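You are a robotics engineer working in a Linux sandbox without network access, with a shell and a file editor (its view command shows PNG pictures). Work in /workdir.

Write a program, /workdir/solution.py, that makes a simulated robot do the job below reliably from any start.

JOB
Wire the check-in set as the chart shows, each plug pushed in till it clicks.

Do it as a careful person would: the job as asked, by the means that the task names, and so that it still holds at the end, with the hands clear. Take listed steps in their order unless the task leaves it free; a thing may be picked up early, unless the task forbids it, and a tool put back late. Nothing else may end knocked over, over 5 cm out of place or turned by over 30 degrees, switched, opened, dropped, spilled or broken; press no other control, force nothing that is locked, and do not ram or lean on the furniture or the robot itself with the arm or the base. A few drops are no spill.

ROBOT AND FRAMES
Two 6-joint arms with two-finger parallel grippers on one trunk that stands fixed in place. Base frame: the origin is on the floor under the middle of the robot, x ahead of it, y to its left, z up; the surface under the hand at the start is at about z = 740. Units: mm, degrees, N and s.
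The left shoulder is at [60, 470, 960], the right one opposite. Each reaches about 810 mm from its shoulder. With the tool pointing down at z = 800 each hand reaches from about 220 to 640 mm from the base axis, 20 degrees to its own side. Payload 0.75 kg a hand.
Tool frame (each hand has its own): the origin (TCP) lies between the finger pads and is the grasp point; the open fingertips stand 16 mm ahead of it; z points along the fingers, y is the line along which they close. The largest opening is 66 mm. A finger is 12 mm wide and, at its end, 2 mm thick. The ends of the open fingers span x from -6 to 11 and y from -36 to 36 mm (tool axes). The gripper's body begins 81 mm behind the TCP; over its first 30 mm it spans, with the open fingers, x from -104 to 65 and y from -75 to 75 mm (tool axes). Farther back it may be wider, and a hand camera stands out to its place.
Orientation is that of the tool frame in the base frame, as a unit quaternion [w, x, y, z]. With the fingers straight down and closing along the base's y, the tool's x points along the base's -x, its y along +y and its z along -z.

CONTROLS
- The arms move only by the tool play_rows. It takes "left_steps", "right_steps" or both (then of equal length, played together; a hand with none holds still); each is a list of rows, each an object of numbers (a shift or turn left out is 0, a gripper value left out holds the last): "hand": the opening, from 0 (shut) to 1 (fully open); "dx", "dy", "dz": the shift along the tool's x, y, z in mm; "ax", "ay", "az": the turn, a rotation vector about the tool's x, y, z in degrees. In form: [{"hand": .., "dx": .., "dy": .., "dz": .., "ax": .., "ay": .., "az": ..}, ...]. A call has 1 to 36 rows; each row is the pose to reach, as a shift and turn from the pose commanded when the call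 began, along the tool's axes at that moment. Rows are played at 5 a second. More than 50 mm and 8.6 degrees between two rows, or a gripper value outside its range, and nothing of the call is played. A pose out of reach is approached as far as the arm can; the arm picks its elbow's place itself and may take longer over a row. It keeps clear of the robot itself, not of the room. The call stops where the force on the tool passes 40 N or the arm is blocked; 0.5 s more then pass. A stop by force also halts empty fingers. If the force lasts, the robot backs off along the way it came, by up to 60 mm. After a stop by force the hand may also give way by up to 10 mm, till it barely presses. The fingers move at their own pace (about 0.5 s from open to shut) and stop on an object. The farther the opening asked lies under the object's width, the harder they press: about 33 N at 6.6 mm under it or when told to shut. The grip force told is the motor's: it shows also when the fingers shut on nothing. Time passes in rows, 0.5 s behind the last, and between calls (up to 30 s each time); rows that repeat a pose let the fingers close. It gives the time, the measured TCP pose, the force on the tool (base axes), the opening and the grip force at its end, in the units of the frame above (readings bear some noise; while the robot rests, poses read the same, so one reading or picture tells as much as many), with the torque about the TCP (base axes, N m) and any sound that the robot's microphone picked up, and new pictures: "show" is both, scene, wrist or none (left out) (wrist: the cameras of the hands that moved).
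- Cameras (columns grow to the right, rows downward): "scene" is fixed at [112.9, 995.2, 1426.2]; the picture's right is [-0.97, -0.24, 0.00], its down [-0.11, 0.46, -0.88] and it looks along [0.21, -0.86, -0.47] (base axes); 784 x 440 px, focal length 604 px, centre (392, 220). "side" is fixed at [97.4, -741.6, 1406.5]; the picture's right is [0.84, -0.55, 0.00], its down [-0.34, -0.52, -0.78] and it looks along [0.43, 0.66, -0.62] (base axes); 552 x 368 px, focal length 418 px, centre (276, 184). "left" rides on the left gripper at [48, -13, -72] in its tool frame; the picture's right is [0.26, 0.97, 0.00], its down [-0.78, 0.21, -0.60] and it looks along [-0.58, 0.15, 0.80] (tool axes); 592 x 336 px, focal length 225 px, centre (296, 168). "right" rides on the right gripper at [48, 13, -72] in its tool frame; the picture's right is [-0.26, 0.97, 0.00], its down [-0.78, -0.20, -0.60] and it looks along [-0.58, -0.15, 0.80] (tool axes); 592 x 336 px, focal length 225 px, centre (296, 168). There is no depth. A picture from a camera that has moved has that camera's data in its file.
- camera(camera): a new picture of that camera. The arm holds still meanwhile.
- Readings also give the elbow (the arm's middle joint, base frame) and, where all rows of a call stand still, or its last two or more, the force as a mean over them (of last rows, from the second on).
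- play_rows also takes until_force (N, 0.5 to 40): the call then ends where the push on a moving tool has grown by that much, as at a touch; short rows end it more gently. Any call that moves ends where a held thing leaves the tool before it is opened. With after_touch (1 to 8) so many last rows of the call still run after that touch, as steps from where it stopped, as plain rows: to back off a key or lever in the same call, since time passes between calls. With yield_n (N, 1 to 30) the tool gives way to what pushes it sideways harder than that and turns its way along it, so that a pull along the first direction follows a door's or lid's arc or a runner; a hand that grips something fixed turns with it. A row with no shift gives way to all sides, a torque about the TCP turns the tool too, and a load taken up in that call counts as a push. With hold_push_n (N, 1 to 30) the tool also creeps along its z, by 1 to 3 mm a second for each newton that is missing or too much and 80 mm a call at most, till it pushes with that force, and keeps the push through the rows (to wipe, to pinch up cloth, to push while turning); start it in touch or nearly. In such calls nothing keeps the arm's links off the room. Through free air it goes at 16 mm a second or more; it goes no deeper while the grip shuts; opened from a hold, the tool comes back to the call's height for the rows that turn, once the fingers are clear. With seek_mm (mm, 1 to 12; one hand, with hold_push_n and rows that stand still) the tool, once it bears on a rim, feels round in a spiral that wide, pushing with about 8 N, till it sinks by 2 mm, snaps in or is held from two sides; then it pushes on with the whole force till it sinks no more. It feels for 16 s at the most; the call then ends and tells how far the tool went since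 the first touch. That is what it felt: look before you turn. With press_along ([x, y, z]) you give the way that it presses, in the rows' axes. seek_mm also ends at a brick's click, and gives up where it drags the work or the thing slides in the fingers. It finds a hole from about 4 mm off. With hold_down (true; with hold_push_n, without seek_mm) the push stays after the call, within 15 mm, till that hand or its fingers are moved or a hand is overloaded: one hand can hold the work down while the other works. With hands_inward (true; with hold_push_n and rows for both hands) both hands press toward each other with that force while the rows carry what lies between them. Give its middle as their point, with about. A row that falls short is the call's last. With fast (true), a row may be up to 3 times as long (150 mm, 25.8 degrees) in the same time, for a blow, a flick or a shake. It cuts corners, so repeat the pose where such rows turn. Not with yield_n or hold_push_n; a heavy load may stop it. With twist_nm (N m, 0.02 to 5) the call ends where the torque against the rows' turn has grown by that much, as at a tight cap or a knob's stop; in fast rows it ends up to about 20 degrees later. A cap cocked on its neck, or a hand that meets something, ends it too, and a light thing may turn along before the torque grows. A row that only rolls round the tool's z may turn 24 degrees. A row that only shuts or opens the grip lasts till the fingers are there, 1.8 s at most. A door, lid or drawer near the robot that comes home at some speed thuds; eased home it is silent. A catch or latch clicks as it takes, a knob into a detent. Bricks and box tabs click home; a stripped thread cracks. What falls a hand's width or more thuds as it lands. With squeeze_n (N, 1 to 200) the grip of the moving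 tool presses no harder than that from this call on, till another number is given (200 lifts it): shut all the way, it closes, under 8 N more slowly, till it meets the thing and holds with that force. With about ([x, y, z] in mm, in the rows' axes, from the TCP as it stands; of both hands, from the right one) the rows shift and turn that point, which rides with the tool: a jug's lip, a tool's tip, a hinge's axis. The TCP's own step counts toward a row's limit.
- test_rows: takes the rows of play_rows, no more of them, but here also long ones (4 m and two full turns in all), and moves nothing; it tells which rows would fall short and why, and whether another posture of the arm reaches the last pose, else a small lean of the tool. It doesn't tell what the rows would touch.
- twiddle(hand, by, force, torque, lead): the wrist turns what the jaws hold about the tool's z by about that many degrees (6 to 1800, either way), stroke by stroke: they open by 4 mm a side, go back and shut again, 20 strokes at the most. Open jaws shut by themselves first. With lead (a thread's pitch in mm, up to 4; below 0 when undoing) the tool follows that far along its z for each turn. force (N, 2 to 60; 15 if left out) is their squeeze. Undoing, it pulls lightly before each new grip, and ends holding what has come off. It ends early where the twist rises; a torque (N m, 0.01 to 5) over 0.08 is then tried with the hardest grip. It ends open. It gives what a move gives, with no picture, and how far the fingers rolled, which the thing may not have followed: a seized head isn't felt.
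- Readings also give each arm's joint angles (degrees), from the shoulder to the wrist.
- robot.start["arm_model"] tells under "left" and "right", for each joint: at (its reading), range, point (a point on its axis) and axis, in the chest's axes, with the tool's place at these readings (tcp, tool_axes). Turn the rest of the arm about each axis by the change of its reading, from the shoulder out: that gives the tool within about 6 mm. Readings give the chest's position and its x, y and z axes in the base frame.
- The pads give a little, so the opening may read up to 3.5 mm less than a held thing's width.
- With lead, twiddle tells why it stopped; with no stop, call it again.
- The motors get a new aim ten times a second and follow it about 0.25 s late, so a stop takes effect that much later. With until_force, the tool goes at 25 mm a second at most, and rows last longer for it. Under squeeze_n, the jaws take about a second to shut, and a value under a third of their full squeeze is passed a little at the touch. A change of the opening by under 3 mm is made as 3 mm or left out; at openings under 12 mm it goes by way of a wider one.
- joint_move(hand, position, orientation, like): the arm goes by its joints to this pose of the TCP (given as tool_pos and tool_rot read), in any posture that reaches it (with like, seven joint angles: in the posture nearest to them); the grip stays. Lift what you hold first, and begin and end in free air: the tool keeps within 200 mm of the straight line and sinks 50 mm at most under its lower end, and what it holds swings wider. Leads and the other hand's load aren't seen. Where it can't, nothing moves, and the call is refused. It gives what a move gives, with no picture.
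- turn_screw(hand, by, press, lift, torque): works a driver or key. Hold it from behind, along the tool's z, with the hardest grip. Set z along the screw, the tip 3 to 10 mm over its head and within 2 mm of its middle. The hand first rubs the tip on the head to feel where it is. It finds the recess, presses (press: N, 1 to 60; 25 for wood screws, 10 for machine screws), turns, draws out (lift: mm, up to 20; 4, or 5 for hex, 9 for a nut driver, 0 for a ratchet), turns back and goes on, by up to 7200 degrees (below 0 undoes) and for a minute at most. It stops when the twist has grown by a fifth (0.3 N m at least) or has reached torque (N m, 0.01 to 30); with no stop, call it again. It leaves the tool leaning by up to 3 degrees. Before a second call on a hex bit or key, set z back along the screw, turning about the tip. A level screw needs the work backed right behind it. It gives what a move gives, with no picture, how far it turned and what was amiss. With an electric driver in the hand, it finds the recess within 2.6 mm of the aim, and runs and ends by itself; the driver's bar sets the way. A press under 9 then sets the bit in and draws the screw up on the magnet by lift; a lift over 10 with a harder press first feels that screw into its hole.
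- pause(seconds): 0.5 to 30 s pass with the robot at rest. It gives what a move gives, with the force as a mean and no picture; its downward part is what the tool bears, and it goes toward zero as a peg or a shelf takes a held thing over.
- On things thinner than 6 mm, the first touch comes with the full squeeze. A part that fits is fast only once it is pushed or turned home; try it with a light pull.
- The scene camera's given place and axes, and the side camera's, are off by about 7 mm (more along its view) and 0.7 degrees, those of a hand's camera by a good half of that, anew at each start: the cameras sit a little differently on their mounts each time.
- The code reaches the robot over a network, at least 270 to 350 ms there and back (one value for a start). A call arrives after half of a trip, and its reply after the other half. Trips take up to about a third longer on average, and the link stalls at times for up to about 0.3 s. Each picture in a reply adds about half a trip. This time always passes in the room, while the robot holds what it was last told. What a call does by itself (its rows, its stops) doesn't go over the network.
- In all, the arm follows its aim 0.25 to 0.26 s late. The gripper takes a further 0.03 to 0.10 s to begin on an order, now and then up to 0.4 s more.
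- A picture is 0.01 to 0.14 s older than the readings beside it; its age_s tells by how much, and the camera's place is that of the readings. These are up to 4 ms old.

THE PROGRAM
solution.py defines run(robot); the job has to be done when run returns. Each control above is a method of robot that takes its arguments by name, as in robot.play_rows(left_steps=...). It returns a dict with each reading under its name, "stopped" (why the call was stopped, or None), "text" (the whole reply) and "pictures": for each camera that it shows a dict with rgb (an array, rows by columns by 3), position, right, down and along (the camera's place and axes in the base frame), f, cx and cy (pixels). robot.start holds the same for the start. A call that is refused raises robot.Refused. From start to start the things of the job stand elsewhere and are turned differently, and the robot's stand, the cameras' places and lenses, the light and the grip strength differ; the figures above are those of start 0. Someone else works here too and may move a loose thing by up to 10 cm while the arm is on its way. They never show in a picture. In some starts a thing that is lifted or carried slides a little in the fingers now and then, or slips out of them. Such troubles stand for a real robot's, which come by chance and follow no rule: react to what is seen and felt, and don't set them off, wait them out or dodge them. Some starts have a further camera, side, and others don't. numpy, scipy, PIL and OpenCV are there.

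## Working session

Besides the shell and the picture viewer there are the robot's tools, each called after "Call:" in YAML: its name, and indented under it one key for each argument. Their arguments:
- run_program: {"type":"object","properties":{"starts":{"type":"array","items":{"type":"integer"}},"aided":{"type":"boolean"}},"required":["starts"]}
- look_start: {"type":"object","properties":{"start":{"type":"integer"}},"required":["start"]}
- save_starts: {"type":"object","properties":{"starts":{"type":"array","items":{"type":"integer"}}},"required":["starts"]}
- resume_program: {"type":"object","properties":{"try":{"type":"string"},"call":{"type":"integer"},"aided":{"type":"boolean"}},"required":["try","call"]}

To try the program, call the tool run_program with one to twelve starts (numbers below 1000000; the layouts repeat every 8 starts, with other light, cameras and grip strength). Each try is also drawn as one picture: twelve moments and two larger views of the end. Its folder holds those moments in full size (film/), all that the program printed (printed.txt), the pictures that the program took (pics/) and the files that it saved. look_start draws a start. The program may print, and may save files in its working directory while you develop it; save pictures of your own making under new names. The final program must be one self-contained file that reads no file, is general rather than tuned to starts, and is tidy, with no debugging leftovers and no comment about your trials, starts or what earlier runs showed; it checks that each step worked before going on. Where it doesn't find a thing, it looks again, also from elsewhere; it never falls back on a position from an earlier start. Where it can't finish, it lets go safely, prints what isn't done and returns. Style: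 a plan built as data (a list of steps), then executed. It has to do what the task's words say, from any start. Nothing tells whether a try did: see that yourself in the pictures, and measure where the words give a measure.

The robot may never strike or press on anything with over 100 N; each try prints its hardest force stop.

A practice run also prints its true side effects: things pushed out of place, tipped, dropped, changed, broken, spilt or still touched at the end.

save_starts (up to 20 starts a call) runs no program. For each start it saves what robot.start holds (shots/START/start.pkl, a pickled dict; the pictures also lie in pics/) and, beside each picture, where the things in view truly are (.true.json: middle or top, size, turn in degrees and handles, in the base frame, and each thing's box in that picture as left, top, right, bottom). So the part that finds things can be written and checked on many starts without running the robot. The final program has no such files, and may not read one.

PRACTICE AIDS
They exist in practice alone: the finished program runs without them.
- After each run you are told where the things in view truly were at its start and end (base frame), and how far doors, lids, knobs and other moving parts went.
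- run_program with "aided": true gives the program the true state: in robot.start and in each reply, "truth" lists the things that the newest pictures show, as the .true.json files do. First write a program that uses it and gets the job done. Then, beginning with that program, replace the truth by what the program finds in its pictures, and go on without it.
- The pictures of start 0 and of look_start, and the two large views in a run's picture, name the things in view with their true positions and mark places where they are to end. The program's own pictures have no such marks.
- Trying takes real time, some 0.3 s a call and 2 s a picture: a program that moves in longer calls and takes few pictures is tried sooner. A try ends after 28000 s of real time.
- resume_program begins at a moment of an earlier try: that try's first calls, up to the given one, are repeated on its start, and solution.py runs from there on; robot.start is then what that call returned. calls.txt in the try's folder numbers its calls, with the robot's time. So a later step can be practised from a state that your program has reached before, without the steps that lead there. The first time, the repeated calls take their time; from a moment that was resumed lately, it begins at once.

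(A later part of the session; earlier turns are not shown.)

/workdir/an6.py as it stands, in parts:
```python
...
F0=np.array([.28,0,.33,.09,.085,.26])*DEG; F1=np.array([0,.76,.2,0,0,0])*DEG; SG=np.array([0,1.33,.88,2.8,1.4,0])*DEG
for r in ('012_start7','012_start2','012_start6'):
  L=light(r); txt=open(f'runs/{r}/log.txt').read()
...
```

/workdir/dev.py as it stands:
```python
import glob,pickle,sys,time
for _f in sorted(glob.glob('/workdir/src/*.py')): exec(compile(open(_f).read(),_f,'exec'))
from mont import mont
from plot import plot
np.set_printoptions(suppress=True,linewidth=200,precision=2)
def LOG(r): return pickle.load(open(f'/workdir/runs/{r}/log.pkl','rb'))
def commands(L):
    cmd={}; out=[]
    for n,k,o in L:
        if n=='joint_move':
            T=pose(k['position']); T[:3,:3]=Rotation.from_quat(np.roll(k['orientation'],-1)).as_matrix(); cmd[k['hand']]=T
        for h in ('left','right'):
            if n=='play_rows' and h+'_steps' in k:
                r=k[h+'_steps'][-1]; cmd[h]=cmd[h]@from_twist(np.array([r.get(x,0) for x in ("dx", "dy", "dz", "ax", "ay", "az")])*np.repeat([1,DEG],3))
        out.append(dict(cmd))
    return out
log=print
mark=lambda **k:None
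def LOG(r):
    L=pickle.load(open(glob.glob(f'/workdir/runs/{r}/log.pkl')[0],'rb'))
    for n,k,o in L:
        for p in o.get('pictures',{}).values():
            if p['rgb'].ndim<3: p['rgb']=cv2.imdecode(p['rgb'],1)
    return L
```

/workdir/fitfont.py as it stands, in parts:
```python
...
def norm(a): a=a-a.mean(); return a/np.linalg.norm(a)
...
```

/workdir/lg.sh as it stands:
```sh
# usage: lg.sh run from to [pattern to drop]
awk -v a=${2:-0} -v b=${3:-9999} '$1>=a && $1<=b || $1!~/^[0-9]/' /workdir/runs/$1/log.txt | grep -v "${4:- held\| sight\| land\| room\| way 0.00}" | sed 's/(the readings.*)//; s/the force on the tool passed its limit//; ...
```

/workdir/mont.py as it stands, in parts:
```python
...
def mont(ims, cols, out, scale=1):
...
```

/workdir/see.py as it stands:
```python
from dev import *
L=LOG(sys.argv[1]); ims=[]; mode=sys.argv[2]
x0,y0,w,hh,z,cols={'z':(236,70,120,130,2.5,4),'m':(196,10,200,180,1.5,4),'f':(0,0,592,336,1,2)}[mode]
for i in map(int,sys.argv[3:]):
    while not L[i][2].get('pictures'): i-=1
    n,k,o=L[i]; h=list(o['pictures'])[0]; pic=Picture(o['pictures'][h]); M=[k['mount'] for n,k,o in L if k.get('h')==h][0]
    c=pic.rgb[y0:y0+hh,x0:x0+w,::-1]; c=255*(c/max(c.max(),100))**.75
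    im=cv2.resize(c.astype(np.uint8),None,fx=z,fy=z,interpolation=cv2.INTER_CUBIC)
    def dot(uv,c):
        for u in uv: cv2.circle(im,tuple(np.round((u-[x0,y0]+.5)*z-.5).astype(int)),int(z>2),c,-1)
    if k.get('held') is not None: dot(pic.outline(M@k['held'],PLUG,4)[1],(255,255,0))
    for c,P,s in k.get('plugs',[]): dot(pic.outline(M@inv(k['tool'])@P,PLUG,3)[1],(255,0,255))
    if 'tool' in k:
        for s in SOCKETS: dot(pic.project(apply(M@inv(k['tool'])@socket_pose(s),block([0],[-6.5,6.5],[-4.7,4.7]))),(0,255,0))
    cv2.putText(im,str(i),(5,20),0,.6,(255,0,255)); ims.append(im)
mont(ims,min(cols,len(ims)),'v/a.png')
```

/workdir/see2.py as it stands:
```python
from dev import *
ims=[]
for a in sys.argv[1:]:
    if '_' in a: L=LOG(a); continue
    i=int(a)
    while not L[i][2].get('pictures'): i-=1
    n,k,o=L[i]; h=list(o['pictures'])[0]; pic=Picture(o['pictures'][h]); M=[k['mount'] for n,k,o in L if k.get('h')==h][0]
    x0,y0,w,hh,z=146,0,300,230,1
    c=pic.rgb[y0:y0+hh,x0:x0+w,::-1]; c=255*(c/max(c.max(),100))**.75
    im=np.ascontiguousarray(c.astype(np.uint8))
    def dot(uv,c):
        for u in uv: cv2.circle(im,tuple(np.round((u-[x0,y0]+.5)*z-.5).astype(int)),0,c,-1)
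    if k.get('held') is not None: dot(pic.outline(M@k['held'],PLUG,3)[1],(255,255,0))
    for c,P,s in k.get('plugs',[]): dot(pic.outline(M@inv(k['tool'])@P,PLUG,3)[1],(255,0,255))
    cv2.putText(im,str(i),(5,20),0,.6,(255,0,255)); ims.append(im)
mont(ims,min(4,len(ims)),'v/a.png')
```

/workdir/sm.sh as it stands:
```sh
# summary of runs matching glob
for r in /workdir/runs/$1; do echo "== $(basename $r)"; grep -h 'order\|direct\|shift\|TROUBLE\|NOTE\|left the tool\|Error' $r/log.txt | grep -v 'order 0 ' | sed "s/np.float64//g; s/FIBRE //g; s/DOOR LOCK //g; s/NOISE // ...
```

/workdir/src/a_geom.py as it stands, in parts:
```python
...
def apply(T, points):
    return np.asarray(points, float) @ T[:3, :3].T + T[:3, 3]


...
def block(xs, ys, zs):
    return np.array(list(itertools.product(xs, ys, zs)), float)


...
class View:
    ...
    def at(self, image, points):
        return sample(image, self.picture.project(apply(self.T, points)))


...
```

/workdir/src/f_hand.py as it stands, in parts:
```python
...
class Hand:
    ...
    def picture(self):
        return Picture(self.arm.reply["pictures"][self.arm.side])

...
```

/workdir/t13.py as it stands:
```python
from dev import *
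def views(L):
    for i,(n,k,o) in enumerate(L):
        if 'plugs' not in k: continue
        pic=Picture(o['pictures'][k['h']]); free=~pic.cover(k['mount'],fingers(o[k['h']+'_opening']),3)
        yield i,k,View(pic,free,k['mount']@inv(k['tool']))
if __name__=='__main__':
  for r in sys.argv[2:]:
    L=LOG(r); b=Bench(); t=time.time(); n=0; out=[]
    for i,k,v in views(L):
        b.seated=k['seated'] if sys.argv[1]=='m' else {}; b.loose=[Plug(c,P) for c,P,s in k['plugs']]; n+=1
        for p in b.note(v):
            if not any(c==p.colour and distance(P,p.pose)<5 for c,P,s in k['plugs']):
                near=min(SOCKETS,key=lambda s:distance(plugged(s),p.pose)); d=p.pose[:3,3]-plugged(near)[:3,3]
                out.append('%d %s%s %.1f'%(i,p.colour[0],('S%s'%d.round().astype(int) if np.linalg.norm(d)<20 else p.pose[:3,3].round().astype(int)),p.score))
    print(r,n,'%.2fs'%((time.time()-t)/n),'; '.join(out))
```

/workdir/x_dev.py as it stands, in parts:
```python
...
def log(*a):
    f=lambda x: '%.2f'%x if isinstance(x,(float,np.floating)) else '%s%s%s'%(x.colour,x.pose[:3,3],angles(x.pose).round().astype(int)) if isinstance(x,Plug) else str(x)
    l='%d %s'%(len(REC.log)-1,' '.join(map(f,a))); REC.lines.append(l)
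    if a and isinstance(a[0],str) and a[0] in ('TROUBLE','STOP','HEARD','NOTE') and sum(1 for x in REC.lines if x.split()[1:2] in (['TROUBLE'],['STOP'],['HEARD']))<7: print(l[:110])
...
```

Call:
run_program:
  starts: [16,17,18,19,20,21,22,23]

```text
start 16: the program ran to its end; ended at 687 s after 235 calls; force stops 0; side effects: none; picture: runs/016_start16/film.png
truly, at the start (base frame, mm): blue lead middle [345.0, 101.0, 733.0]; blue plug middle [476.0, 86.0, 737.0], turned -116.0 degrees; blue plug middle [437.0, 5.0, 737.0], turned -116.0 degrees; red lead middle [356.0, 282.0, 733.0]; red plug middle [478.0, 232.0, 737.0], turned -132.0 degrees; red plug middle [418.0, 165.0, 737.0], turned -132.0 degrees; yellow lead middle [310.0, -294.0, 735.0]; yellow plug middle [432.0, -347.0, 737.0], turned -135.0 degrees; yellow plug middle [368.0, -411.0, 737.0], turned -132.0 degrees; green lead middle [310.0, -273.0, 735.0]; green plug middle [400.0, -176.0, 737.0], turned -64.0 degrees; green plug middle [441.0, -257.0, 738.0], turned -63.0 degrees
truly, at the end (base frame, mm): blue lead middle [438.0, 65.0, 751.0]; blue plug middle [566.0, 177.0, 772.0], turned -100.0 degrees; blue plug middle [517.0, -86.0, 772.0], turned -102.0 degrees; red lead middle [412.0, -11.0, 751.0]; red plug middle [544.0, 65.0, 772.0], turned -100.0 degrees; red plug middle [509.0, -129.0, 772.0], turned -101.0 degrees; yellow lead middle [394.0, -139.0, 753.0]; yellow plug middle [525.0, -43.0, 772.0], turned -100.0 degrees; yellow plug middle [480.0, -279.0, 772.0], turned -101.0 degrees; green lead middle [369.0, -260.0, 749.0]; green plug middle [500.0, -173.0, 772.0], turned -100.0 degrees; green plug middle [459.0, -392.0, 772.0], turned -101.0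 degrees
111 TROUBLE the plug is not where it was
114 TROUBLE the plug is not where it was
All eight plugs have clicked in as the chart shows.

start 17: the program ran to its end; ended at 615 s after 216 calls; force stops 0; side effects: none; picture: runs/016_start17/film.png
truly, at the start (base frame, mm): blue lead middle [286.0, 25.0, 735.0]; blue plug middle [404.0, 85.0, 738.0], turned -83.0 degrees; blue plug middle [415.0, -5.0, 738.0], turned -83.0 degrees; red lead middle [357.0, 224.0, 735.0]; red plug middle [470.0, 293.0, 738.0], turned -79.0 degrees; red plug middle [488.0, 204.0, 738.0], turned -79.0 degrees; yellow lead middle [310.0, -289.0, 735.0]; yellow plug middle [420.0, -214.0, 738.0], turned -76.0 degrees; yellow plug middle [442.0, -302.0, 738.0], turned -76.0 degrees; green lead middle [339.0, -98.0, 735.0]; green plug middle [471.0, -85.0, 738.0], turned -104.0 degrees; green plug middle [448.0, -173.0, 738.0], turned -104.0 degrees
truly, at the end (base frame, mm): blue lead middle [414.0, 155.0, 754.0]; blue plug middle [525.0, 287.0, 773.0], turned -92.0 degrees; blue plug middle [515.0, 20.0, 773.0], turned -92.0 degrees; red lead middle [401.0, 80.0, 752.0]; red plug middle [521.0, 172.0, 773.0], turned -92.0 degrees; red plug middle [514.0, -25.0, 773.0], turned -92.0 degrees; yellow lead middle [402.0, -52.0, 754.0]; yellow plug middle [517.0, 63.0, 773.0], turned -91.0 degrees; yellow plug middle [509.0, -178.0, 774.0], turned -92.0 degrees; green lead middle [396.0, -176.0, 752.0]; green plug middle [512.0, -69.0, 774.0], turned -91.0 degrees; green plug middle [505.0, -292.0, 773.0], turned -93.0 degrees
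All eight plugs have clicked in as the chart shows.

start 18: the program ran to its end; ended at 709 s after 252 calls; force stops 4, the hardest at 40 N; side effects: none; picture: runs/016_start18/film.png
truly, at the start (base frame, mm): blue lead middle [330.0, 134.0, 749.0]; blue plug middle [447.0, 197.0, 753.0], turned -81.0 degrees; blue plug middle [461.0, 108.0, 753.0], turned -81.0 degrees; red lead middle [317.0, 275.0, 749.0]; red plug middle [436.0, 332.0, 753.0], turned -84.0 degrees; red plug middle [445.0, 243.0, 753.0], turned -84.0 degrees; yellow lead middle [371.0, -271.0, 749.0]; yellow plug middle [439.0, -157.0, 753.0], turned -50.0 degrees; yellow plug middle [496.0, -226.0, 753.0], turned -50.0 degrees; green lead middle [353.0, -106.0, 749.0]; green plug middle [429.0, 3.0, 753.0], turned -55.0 degrees; green plug middle [481.0, -71.0, 753.0], turned -55.0 degrees; wiring chart middle [803.0, 79.0, 939.0], turned -84.0 degrees
truly, at the end (base frame, mm): blue lead middle [401.0, 193.0, 769.0]; blue plug middle [492.0, 338.0, 789.0], turned -83.0 degrees; blue plug middle [520.0, 72.0, 788.0], turned -85.0 degrees; red lead middle [399.0, 114.0, 766.0]; red plug middle [504.0, 224.0, 788.0], turned -84.0 degrees; red plug middle [524.0, 28.0, 788.0], turned -85.0 degrees; yellow lead middle [417.0, -18.0, 770.0]; yellow plug middle [515.0, 115.0, 788.0], turned -83.0 degrees; yellow plug middle [540.0, -125.0, 788.0], turned -83.0 degrees; green lead middle [428.0, -140.0, 767.0]; green plug middle [529.0, -16.0, 788.0], turned -83.0 degrees; green plug middle [552.0, -239.0, 789.0], turned -82.0 degrees
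106 STOP stopped in row 6 (right hand): the force on the tool passed its limit at 40 N (the reading
107 STOP stopped in row 5 (right hand): the force on the tool passed its limit at 40 N (the reading
108 STOP stopped in row 4 (right hand): the force on the tool passed its limit at 40 N (the reading
109 STOP stopped in row 8 (right hand): the force on the tool passed its limit at 40 N (the reading
All eight plugs have clicked in as the chart shows.

start 19: the program ran to its end; ended at 641 s after 215 calls; force stops 0; side effects: none; picture: runs/016_start19/film.png
truly, at the start (base frame, mm): blue lead middle [328.0, 77.0, 750.0]; blue plug middle [456.0, 110.0, 754.0], turned -95.0 degrees; blue plug middle [448.0, 20.0, 754.0], turned -95.0 degrees; red lead middle [268.0, 194.0, 750.0]; red plug middle [386.0, 255.0, 754.0], turned -83.0 degrees; red plug middle [398.0, 166.0, 754.0], turned -83.0 degrees; yellow lead middle [280.0, -153.0, 753.0]; yellow plug middle [410.0, -228.0, 754.0], turned -132.0 degrees; yellow plug middle [300.0, -276.0, 754.0], turned -145.0 degrees; green lead middle [281.0, -133.0, 751.0]; green plug middle [390.0, -66.0, 754.0], turned -81.0 degrees; green plug middle [417.0, -152.0, 754.0], turned -84.0 degrees
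truly, at the end (base frame, mm): blue lead middle [467.0, 66.0, 780.0]; blue plug middle [560.0, 233.0, 789.0], turned -96.0 degrees; blue plug middle [526.0, -33.0, 789.0], turned -97.0 degrees; red lead middle [417.0, 26.0, 768.0]; red plug middle [544.0, 119.0, 789.0], turned -97.0 degrees; red plug middle [520.0, -77.0, 789.0], turned -96.0 degrees; yellow lead middle [468.0, -141.0, 776.0]; yellow plug middle [531.0, 10.0, 789.0], turned -94.0 degrees; yellow plug middle [501.0, -228.0, 789.0], turned -97.0 degrees; green lead middle [441.0, -180.0, 767.0]; green plug middle [515.0, -119.0, 789.0], turned -99.0 degrees; green plug middle [487.0, -341.0, 789.0], turned -100.0 degrees
All eight plugs have clicked in as the chart shows.

start 20: the program ran to its end; ended at 816 s after 278 calls; force stops 0; side effects: none; picture: runs/016_start20/film.png
truly, at the start (base frame, mm): blue lead middle [330.0, 158.0, 740.0]; blue plug middle [478.0, 177.0, 742.0], turned -98.0 degrees; blue plug middle [411.0, 48.0, 742.0], turned -118.0 degrees; red lead middle [281.0, 249.0, 739.0]; red plug middle [348.0, 347.0, 742.0], turned -51.0 degrees; red plug middle [369.0, 340.0, 742.0], turned -27.0 degrees; yellow lead middle [293.0, -164.0, 738.0]; yellow plug middle [410.0, -101.0, 742.0], turned -82.0 degrees; yellow plug middle [423.0, -191.0, 742.0], turned -82.0 degrees; green lead middle [349.0, 58.0, 738.0]; green plug middle [459.0, 141.0, 742.0], turned -73.0 degrees; green plug middle [478.0, 44.0, 742.0], turned -74.0 degrees
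truly, at the end (base frame, mm): blue lead middle [449.0, 188.0, 765.0]; blue plug middle [503.0, 362.0, 777.0], turned -82.0 degrees; blue plug middle [530.0, 96.0, 777.0], turned -83.0 degrees; red lead middle [426.0, 155.0, 764.0]; red plug middle [514.0, 248.0, 777.0], turned -85.0 degrees; red plug middle [535.0, 53.0, 776.0], turned -86.0 degrees; yellow lead middle [470.0, 26.0, 759.0]; yellow plug middle [526.0, 139.0, 777.0], turned -82.0 degrees; yellow plug middle [551.0, -99.0, 777.0], turned -86.0 degrees; green lead middle [461.0, -73.0, 757.0]; green plug middle [539.0, 9.0, 777.0], turned -86.0 degrees; green plug middle [562.0, -213.0, 777.0], turned -87.0 degrees
150 TROUBLE the plug is not where it was
155 TROUBLE the plug is not where it was
164 TROUBLE the plug is not where it was
All eight plugs have clicked in as the chart shows.

start 21: the program ran to its end; ended at 666 s after 241 calls; force stops 0; side effects: none; picture: runs/016_start21/film.png
truly, at the start (base frame, mm): blue lead middle [325.0, -22.0, 739.0]; blue plug middle [428.0, 61.0, 741.0], turned -71.0 degrees; blue plug middle [458.0, -24.0, 741.0], turned -72.0 degrees; red lead middle [308.0, 285.0, 737.0]; red plug middle [433.0, 329.0, 741.0], turned -90.0 degrees; red plug middle [432.0, 239.0, 741.0], turned -90.0 degrees; yellow lead middle [312.0, -257.0, 737.0]; yellow plug middle [392.0, -151.0, 741.0], turned -57.0 degrees; yellow plug middle [441.0, -227.0, 741.0], turned -57.0 degrees; green lead middle [352.0, 53.0, 737.0]; green plug middle [474.0, 105.0, 741.0], turned -87.0 degrees; green plug middle [479.0, 16.0, 741.0], turned -87.0 degrees; wiring chart middle [795.0, 95.0, 927.0], turned -84.0 degrees
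truly, at the end (base frame, mm): blue lead middle [395.0, 196.0, 759.0]; blue plug middle [483.0, 352.0, 776.0], turned -81.0 degrees; blue plug middle [512.0, 87.0, 776.0], turned -84.0 degrees; red lead middle [393.0, 148.0, 756.0]; red plug middle [496.0, 239.0, 776.0], turned -84.0 degrees; red plug middle [517.0, 43.0, 776.0], turned -84.0 degrees; yellow lead middle [410.0, -3.0, 755.0]; yellow plug middle [507.0, 130.0, 776.0], turned -82.0 degrees; yellow plug middle [533.0, -109.0, 776.0], turned -85.0 degrees; green lead middle [421.0, -123.0, 755.0]; green plug middle [522.0, -1.0, 776.0], turned -84.0 degrees; green plug middle [546.0, -223.0, 776.0], turned -84.0 degrees
All eight plugs have clicked in as the chart shows.

start 22: the program ran to its end; ended at 565 s after 199 calls; force stops 0; side effects: none; picture: runs/016_start22/film.png
truly, at the start (base frame, mm): blue lead middle [341.0, 22.0, 747.0]; blue plug middle [474.0, 34.0, 751.0], turned -105.0 degrees; blue plug middle [451.0, -53.0, 751.0], turned -105.0 degrees; red lead middle [387.0, 183.0, 747.0]; red plug middle [520.0, 174.0, 751.0], turned -113.0 degrees; red plug middle [484.0, 92.0, 751.0], turned -113.0 degrees; yellow lead middle [265.0, -202.0, 748.0]; yellow plug middle [398.0, -199.0, 751.0], turned -108.0 degrees; yellow plug middle [369.0, -285.0, 751.0], turned -109.0 degrees; green lead middle [305.0, -174.0, 747.0]; green plug middle [436.0, -151.0, 751.0], turned -100.0 degrees; green plug middle [421.0, -240.0, 751.0], turned -100.0 degrees
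truly, at the end (base frame, mm): blue lead middle [437.0, 51.0, 767.0]; blue plug middle [571.0, 160.0, 786.0], turned -103.0 degrees; blue plug middle [510.0, -101.0, 786.0], turned -104.0 degrees; red lead middle [410.0, -20.0, 765.0]; red plug middle [545.0, 48.0, 786.0], turned -103.0 degrees; red plug middle [501.0, -144.0, 786.0], turned -104.0 degrees; yellow lead middle [386.0, -150.0, 766.0]; yellow plug middle [521.0, -59.0, 786.0], turned -102.0 degrees; yellow plug middle [467.0, -293.0, 786.0], turned -104.0 degrees; green lead middle [355.0, -269.0, 764.0]; green plug middle [490.0, -187.0, 786.0], turned -103.0 degrees; green plug middle [439.0, -404.0, 786.0], turned -105.0 degrees
All eight plugs have clicked in as the chart shows.

start 23: the program ran to its end; ended at 900 s after 314 calls; force stops 0; side effects: none; picture: runs/016_start23/film.png
truly, at the start (base frame, mm): blue lead middle [281.0, 70.0, 740.0]; blue plug middle [411.0, 29.0, 743.0], turned -127.0 degrees; blue plug middle [348.0, -43.0, 744.0], turned -127.0 degrees; red lead middle [343.0, 215.0, 739.0]; red plug middle [475.0, 211.0, 743.0], turned -112.0 degrees; red plug middle [442.0, 127.0, 743.0], turned -112.0 degrees; yellow lead middle [268.0, -287.0, 739.0]; yellow plug middle [396.0, -252.0, 743.0], turned -95.0 degrees; yellow plug middle [388.0, -342.0, 743.0], turned -95.0 degrees; green lead middle [335.0, -56.0, 739.0]; green plug middle [468.0, -60.0, 743.0], turned -112.0 degrees; green plug middle [434.0, -144.0, 743.0], turned -112.0 degrees
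truly, at the end (base frame, mm): blue lead middle [425.0, 88.0, 759.0]; blue plug middle [543.0, 225.0, 778.0], turned -93.0 degrees; blue plug middle [516.0, -41.0, 778.0], turned -95.0 degrees; red lead middle [412.0, 37.0, 757.0]; red plug middle [532.0, 112.0, 778.0], turned -96.0 degrees; red plug middle [512.0, -84.0, 778.0], turned -96.0 degrees; yellow lead middle [401.0, -97.0, 756.0]; yellow plug middle [521.0, 3.0, 778.0], turned -95.0 degrees; yellow plug middle [496.0, -236.0, 778.0], turned -97.0 degrees; green lead middle [384.0, -225.0, 757.0]; green plug middle [507.0, -128.0, 778.0], turned -96.0 degrees; green plug middle [484.0, -350.0, 778.0], turned -96.0 degrees
All eight plugs have clicked in as the chart shows.
```

```bash
cd /workdir && cp -r src src_v2 && sh sm.sh '016_start2[03]'; sh sm.sh 016_start16 | grep -B1 -A1 TROUBLE; sh sm.sh 016_start19; ls runs/016_start19/film
```

```text
== 016_start20
26 order 3 [MODEM A METER WRITER D B C HUB]
27 MODEM blue[-58 108][-14 1 0] d left 18
46 A yellow[-153 -162][2 0 -2] shift 3 0 0 right 15
58 A yellow[-190 -3][49 1 -1] d left 27
94 METER yellow[-145 -231][-74 -1 3] d right 27
113 WRITER green[-70 -25][10 3 0] d right 37
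133 D green[-81 82][52 2 -4] shift 3 0 0 left 35
148 D green[-75 -23][16 1 1] d right 37
150 TROUBLE the plug is not where it was
153 D green[-73 -22][13 7 1] direct 2 0 0 right 37
155 TROUBLE the plug is not where it was
158 D green[-73 -22 -33][14 5 0] shift 4 -32 0 left 25
164 TROUBLE the plug is not where it was
168 D green[-78 -2][24 5 -1] shift 4 -44 0 left 15
182 D green[-87 3][29 25 -8] shift 3 0 0 left 25
194 D green[-78 2][27 5 -3] d right 37
212 B blue[-98 -73][-86 1 22] d left 27
234 C red[-121 255][67 0 -5] d left 27
256 HUB red[-168 289][77 -1 -5] d left 27
== 016_start23
32 order 2 [A MODEM METER WRITER D C B HUB]
34 A yellow[-111 -201][1 0 -2] shift 3 0 0 right 15
45 A yellow[-108 -5][19 0 -1] shift 3 0 0 right 15
60 A yellow[-109 -1][20 0 -1] shift 3 0 0 right 15
75 A yellow[-108 -0][22 0 -1] shift 3 0 0 right 15
90 A yellow[-127 40][14 1 -3] d left 32
113 MODEM blue[-125 81][-29 0 15] d left 22
136 METER yellow[-126 -221][-65 0 1] d right 27
154 WRITER green[-84 -89][-15 1 2] d right 18
177 D green[-54 34][43 0 -2] d right 27
195 C red[-104 181][-14 1 9] shift 3 0 0 left 15
209 C red[-180 81][-34 1 3] shift 3 0 0 left 15
224 C red[-186 43][-31 1 3] d right 27
251 B blue[-116 -90][-81 2 11] d right 27
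288 HUB red[-100 236][46 0 -2] d left 27
110 A yellow[-45 -254][-54 0 2] d right 32
111 TROUBLE the plug is not where it was
113 A yellow[-45 -254][-54 1 2] direct 2 0 0 right 32
114 TROUBLE the plug is not where it was
116 A yellow[-45 -254][-54 1 2] shift 4 -32 0 right 15
== 016_start19
26 order 2 [B A C WRITER D MODEM HUB METER]
27 B blue[-97 64][1 2 -2] d right 32
46 A yellow[-104 -185][-34 0 4] shift 3 0 0 right 15
57 A yellow[-188 16][29 3 2] d left 32
79 C red[-166 201][15 1 -1] shift 3 0 0 left 15
90 C red[-175 61][-3 1 0] d right 27
109 WRITER green[-123 -29][-33 1 10] d right 27
129 D green[-129 18][72 0 -5] d right 27
152 MODEM blue[-114 100][65 -2 -6] d left 18
170 HUB red[-171 113][76 0 -2] d left 27
188 METER yellow[-236 -203][-139 1 0] d right 27
00_0s.png
01_31s.png
02_69s.png
03_100s.png
04_130s.png
05_168s.png
06_215s.png
07_266s.png
08_335s.png
09_419s.png
10_523s.png
11_641s.png
```

View /workdir/runs/016_start19/film.png

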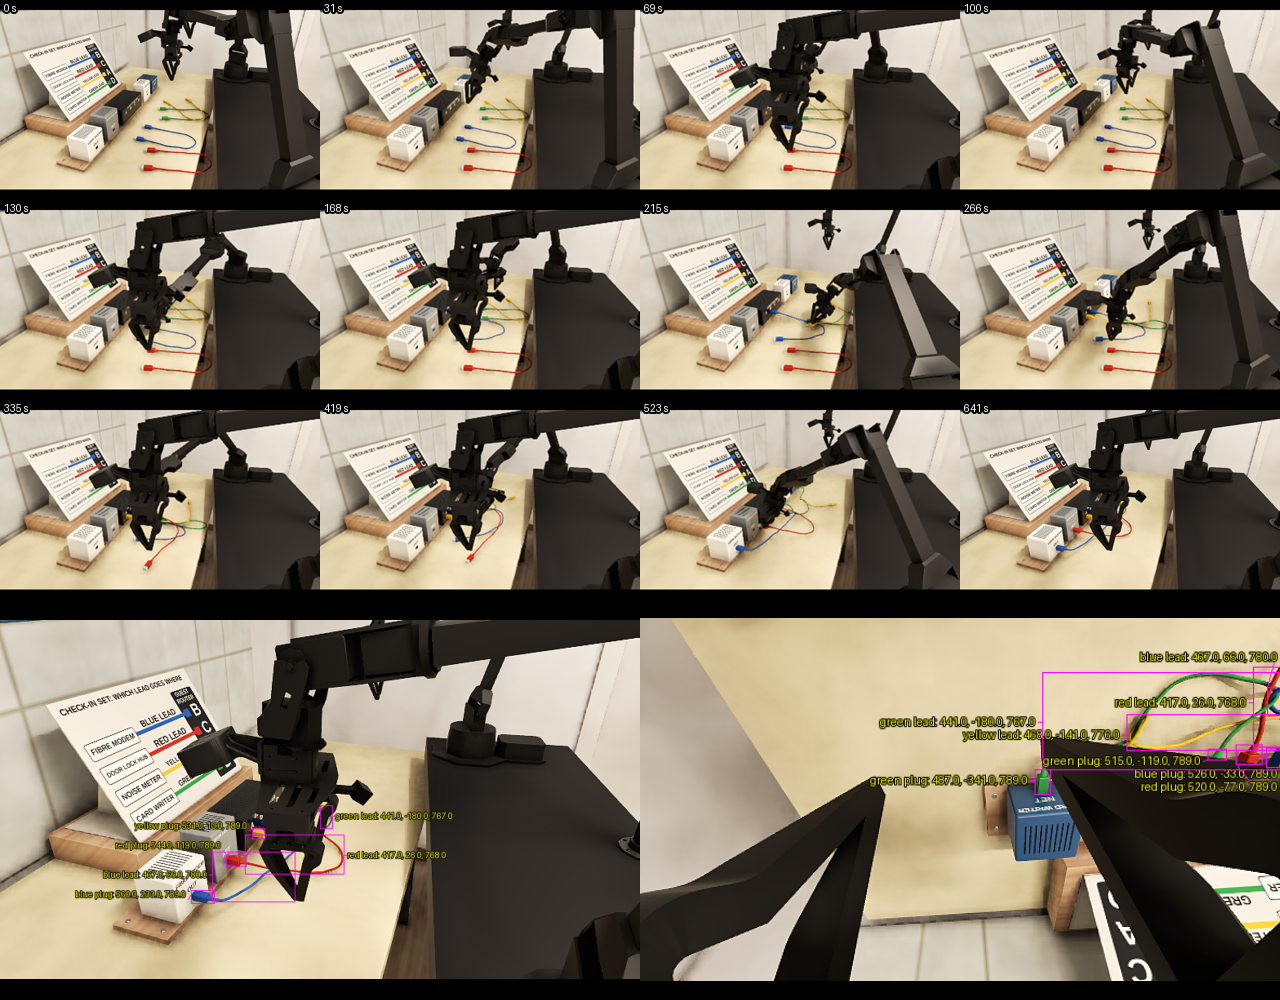

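```bash
cd /workdir && python3 see.py 016_start19 f 21 23 188 212 && cp v/a.png v/b.png && python3 see2.py 016_start20 133 148 149 150 164 182 194 212; sh lg.sh 016_start20 148 165 xxx | cut -c1-80
```

```text
148 D green[-75.5 -23. -34.5][16 1 1] direct 0.08 0 0 right 37
150 sight green[-72.7 -22.6 -34.3][15 16 4] 1.98
150 TROUBLE the plug is not where it was
151 seat D []
153 D green[-73.3 -22.7 -34.3][13 7 1] direct 2.98 0 0 right 37
155 sight green[-72.9 -22.8 -33.7][15 16 4] 1.97
155 TROUBLE the plug is not where it was
156 seat D []
158 rest 0.85 [-85. 0. -34.5] 30.00
158 D green[-73.5 -22.8 -33.8][14 5 0] shift 4.50 -32 0 left 25
159 sight green[-73.2 -22.4 -33.6][15 15 0] 1.93
160 sight green[-72.3 -22.4 -33.4][19 4 0] 1.71
160 way 0.10 [5. 0. 0.] 791
160 room ((0.21285714285714286), -2, 7, 0.7)
164 TROUBLE the plug is not where it was
cpu 56
```

View /workdir/v/b.png

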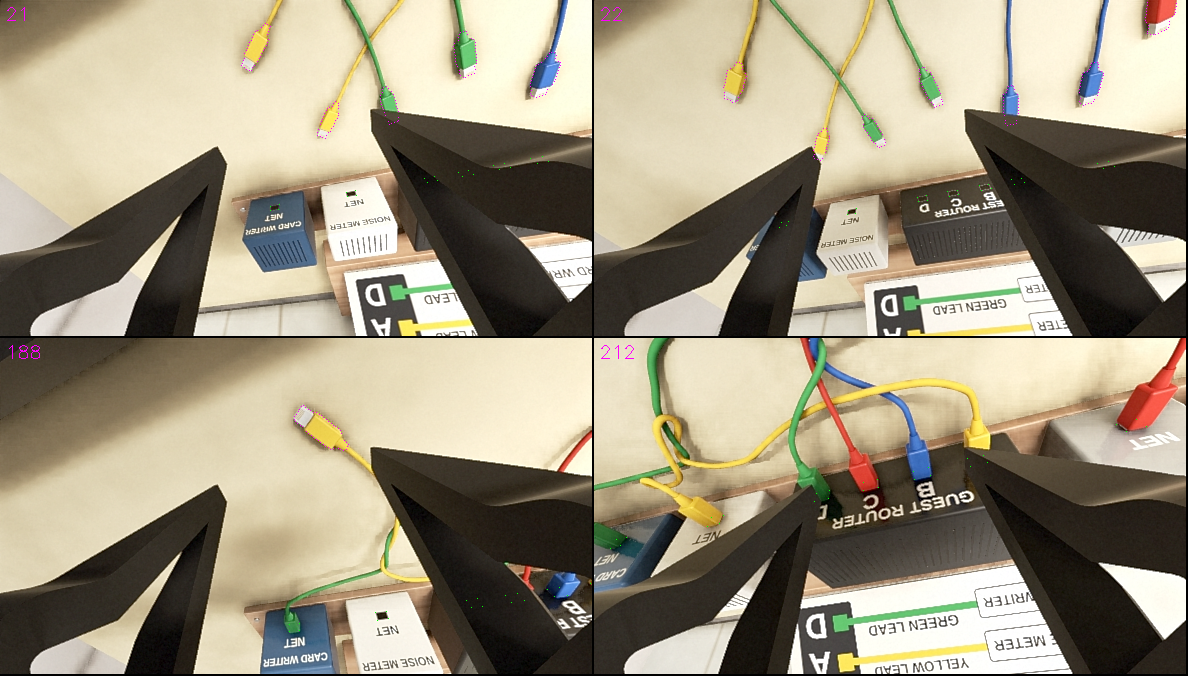

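View /workdir/v/a.png

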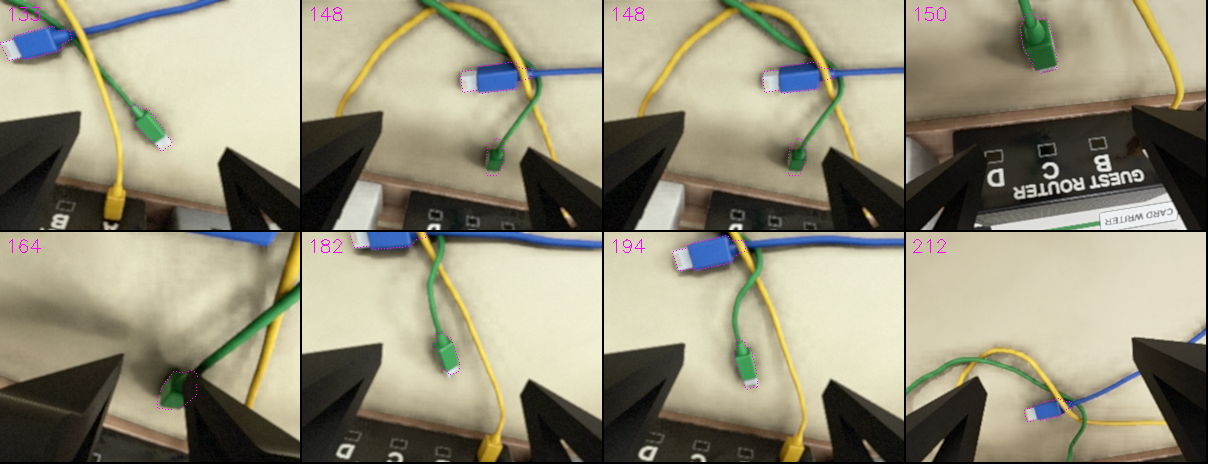

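```bash
cd /workdir && cat > st.py <<'E'
import sys,glob,re,collections
tot=collections.Counter(); F=collections.Counter()
for r in sorted(glob.glob('runs/'+sys.argv[1])):
    op=collections.defaultdict(list); n=0; tries=[]; seats=[]
    for l in open(r+'/log.txt'):
        w=re.sub(r'[\[\],]',' ',l).split()
        if 'direct' in w or 'shift' in w: h=w[-2][0]; n=0
        elif w[1:2]==['opening']: op[h].append(w[2][:-1])
        elif w[1:2]==['lined']: n+=1
        elif w[1:2]==['push'] and 'snap' in w: tries.append(n); tot[n]+=1; F[w[2]]+=1
        elif w[1:2]==['seat']:
            v=re.findall(r'[0-9.]+',l.split('[')[1]); seats+=[float(v[1])] if v else []
    print(r[-7:],'; '.join(k+' '+' '.join(sorted(set(v))) for k,v in op.items()),'tries',*tries,'seat',min(seats,default=0),max(seats,default=0))
print(sorted(tot.items()),F)
E
python3 st.py '016*'; sh lg.sh 016_start18 88 116 ' sight\| land\| room\| way' | cut -c1-90
```

```text
start16 l 13.9; r 13.9 2.7 tries 1 1 1 1 1 1 1 1 seat 10.3 11.8
start17 l 13.7 14.0; r 14.0 tries 1 1 1 1 1 1 1 1 seat 10.8 11.5
start18 l 13.8; r 13.8 tries 1 2 1 1 1 2 1 1 seat 8.7 12.0
start19 r 13.6 14.0; l 13.6 14.0 tries 1 1 1 1 1 1 1 1 seat 10.3 11.9
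start20 l 1.1 13.9 14.1; r 13.9 tries 1 4 1 1 1 1 1 1 seat 10.6 12.3
start21 l 13.9 2.9; r 13.9 tries 1 1 1 1 1 1 4 1 seat 11.0 12.2
start22 r 13.8 13.9; l 13.8 tries 1 1 1 1 1 1 1 1 seat 9.8 12.0
start23 r 13.8 13.9; l 13.8 13.9 tries 1 1 1 2 1 2 3 1 seat 10.6 11.9
[(1, 57), (2, 4), (3, 1), (4, 2)] Counter({'18': 36, '12': 26, '36': 1, '24': 1})
89 D green[-111.5 -32.3 -34.5][52 0 2] direct 0.11 0 0 right 27
97 opening 13.80
97 held [ 3.2 -0.1 12. ] [ 1.6 27.4 0.5] 0.99 1 13.80
100 held [ 3. -0.3 12.2] [ 0.4 27.7 0.1] 1.00 1 13.80
101 held [ 3.2 -0.2 11.8] [ 0.4 27.7 0.2] 1.00 1 13.80
102 lined [-3.9 0.9 -0.1]
104 push 6 [ 5. 0.2 -0.2] [-0.3, 8.3, 3.8] None
105 push 12 [6.1 0.5 0. ] [-19.8, -10.5, 5.0] None
106 STOP stopped in row 6 (right hand): at 40 N (the reading
106 push 18 [ 6.2 0.3 -0. ] [-2.9, -3.5, 0.9] None
107 STOP stopped in row 5 (right hand): at 40 N (the reading
107 push 24 [ 6.9 0.3 -0.1] [-2.2, -3.7, 1.9] None
108 STOP stopped in row 4 (right hand): at 40 N (the reading
108 push 30 [ 7.1 0.4 -0.4] [-2.6, -4.3, 1.8] None
109 STOP stopped in row 8 (right hand): at 40 N (the reading
109 push 36 [11. -0.1 0.2] [-2.9, -4.7, 1.9] snap
114 DOOR LOCK HUB red[-68.5 284.7 -34.6][55 0 -1] direct 0.00 0 0 left 27
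cpu 43
```

```bash
cd /workdir && cat > t17.py <<'E'
from t13 import *
ims=[]
for r,cs in (('012_start7',range(0,350)),('016_start16',range(0,120)),('016_start19',range(0,100)),('016_start21',range(0,100))):
    L=LOG(r); n=0
    for i,k,v in views(L):
        if i not in cs: continue
        for c,P,s in k['plugs']:
            if np.linalg.norm((v.T@P)[:3,3])<125 and n<(8 if '012' in r else 4):
                g=block(np.arange(-5,32,.25),np.arange(-14,14,.25),[4]).reshape(148,112,3)
                im=v.at(v.picture.rgb,apply(P,g))[...,::-1].astype(np.uint8).copy(); cv2.putText(im,str(i),(2,12),0,.4,(255,0,255)); ims.append(im); n+=1
mont(ims,10,'v/a.png')
E
python3 t17.py
```

```text
(no output)
```

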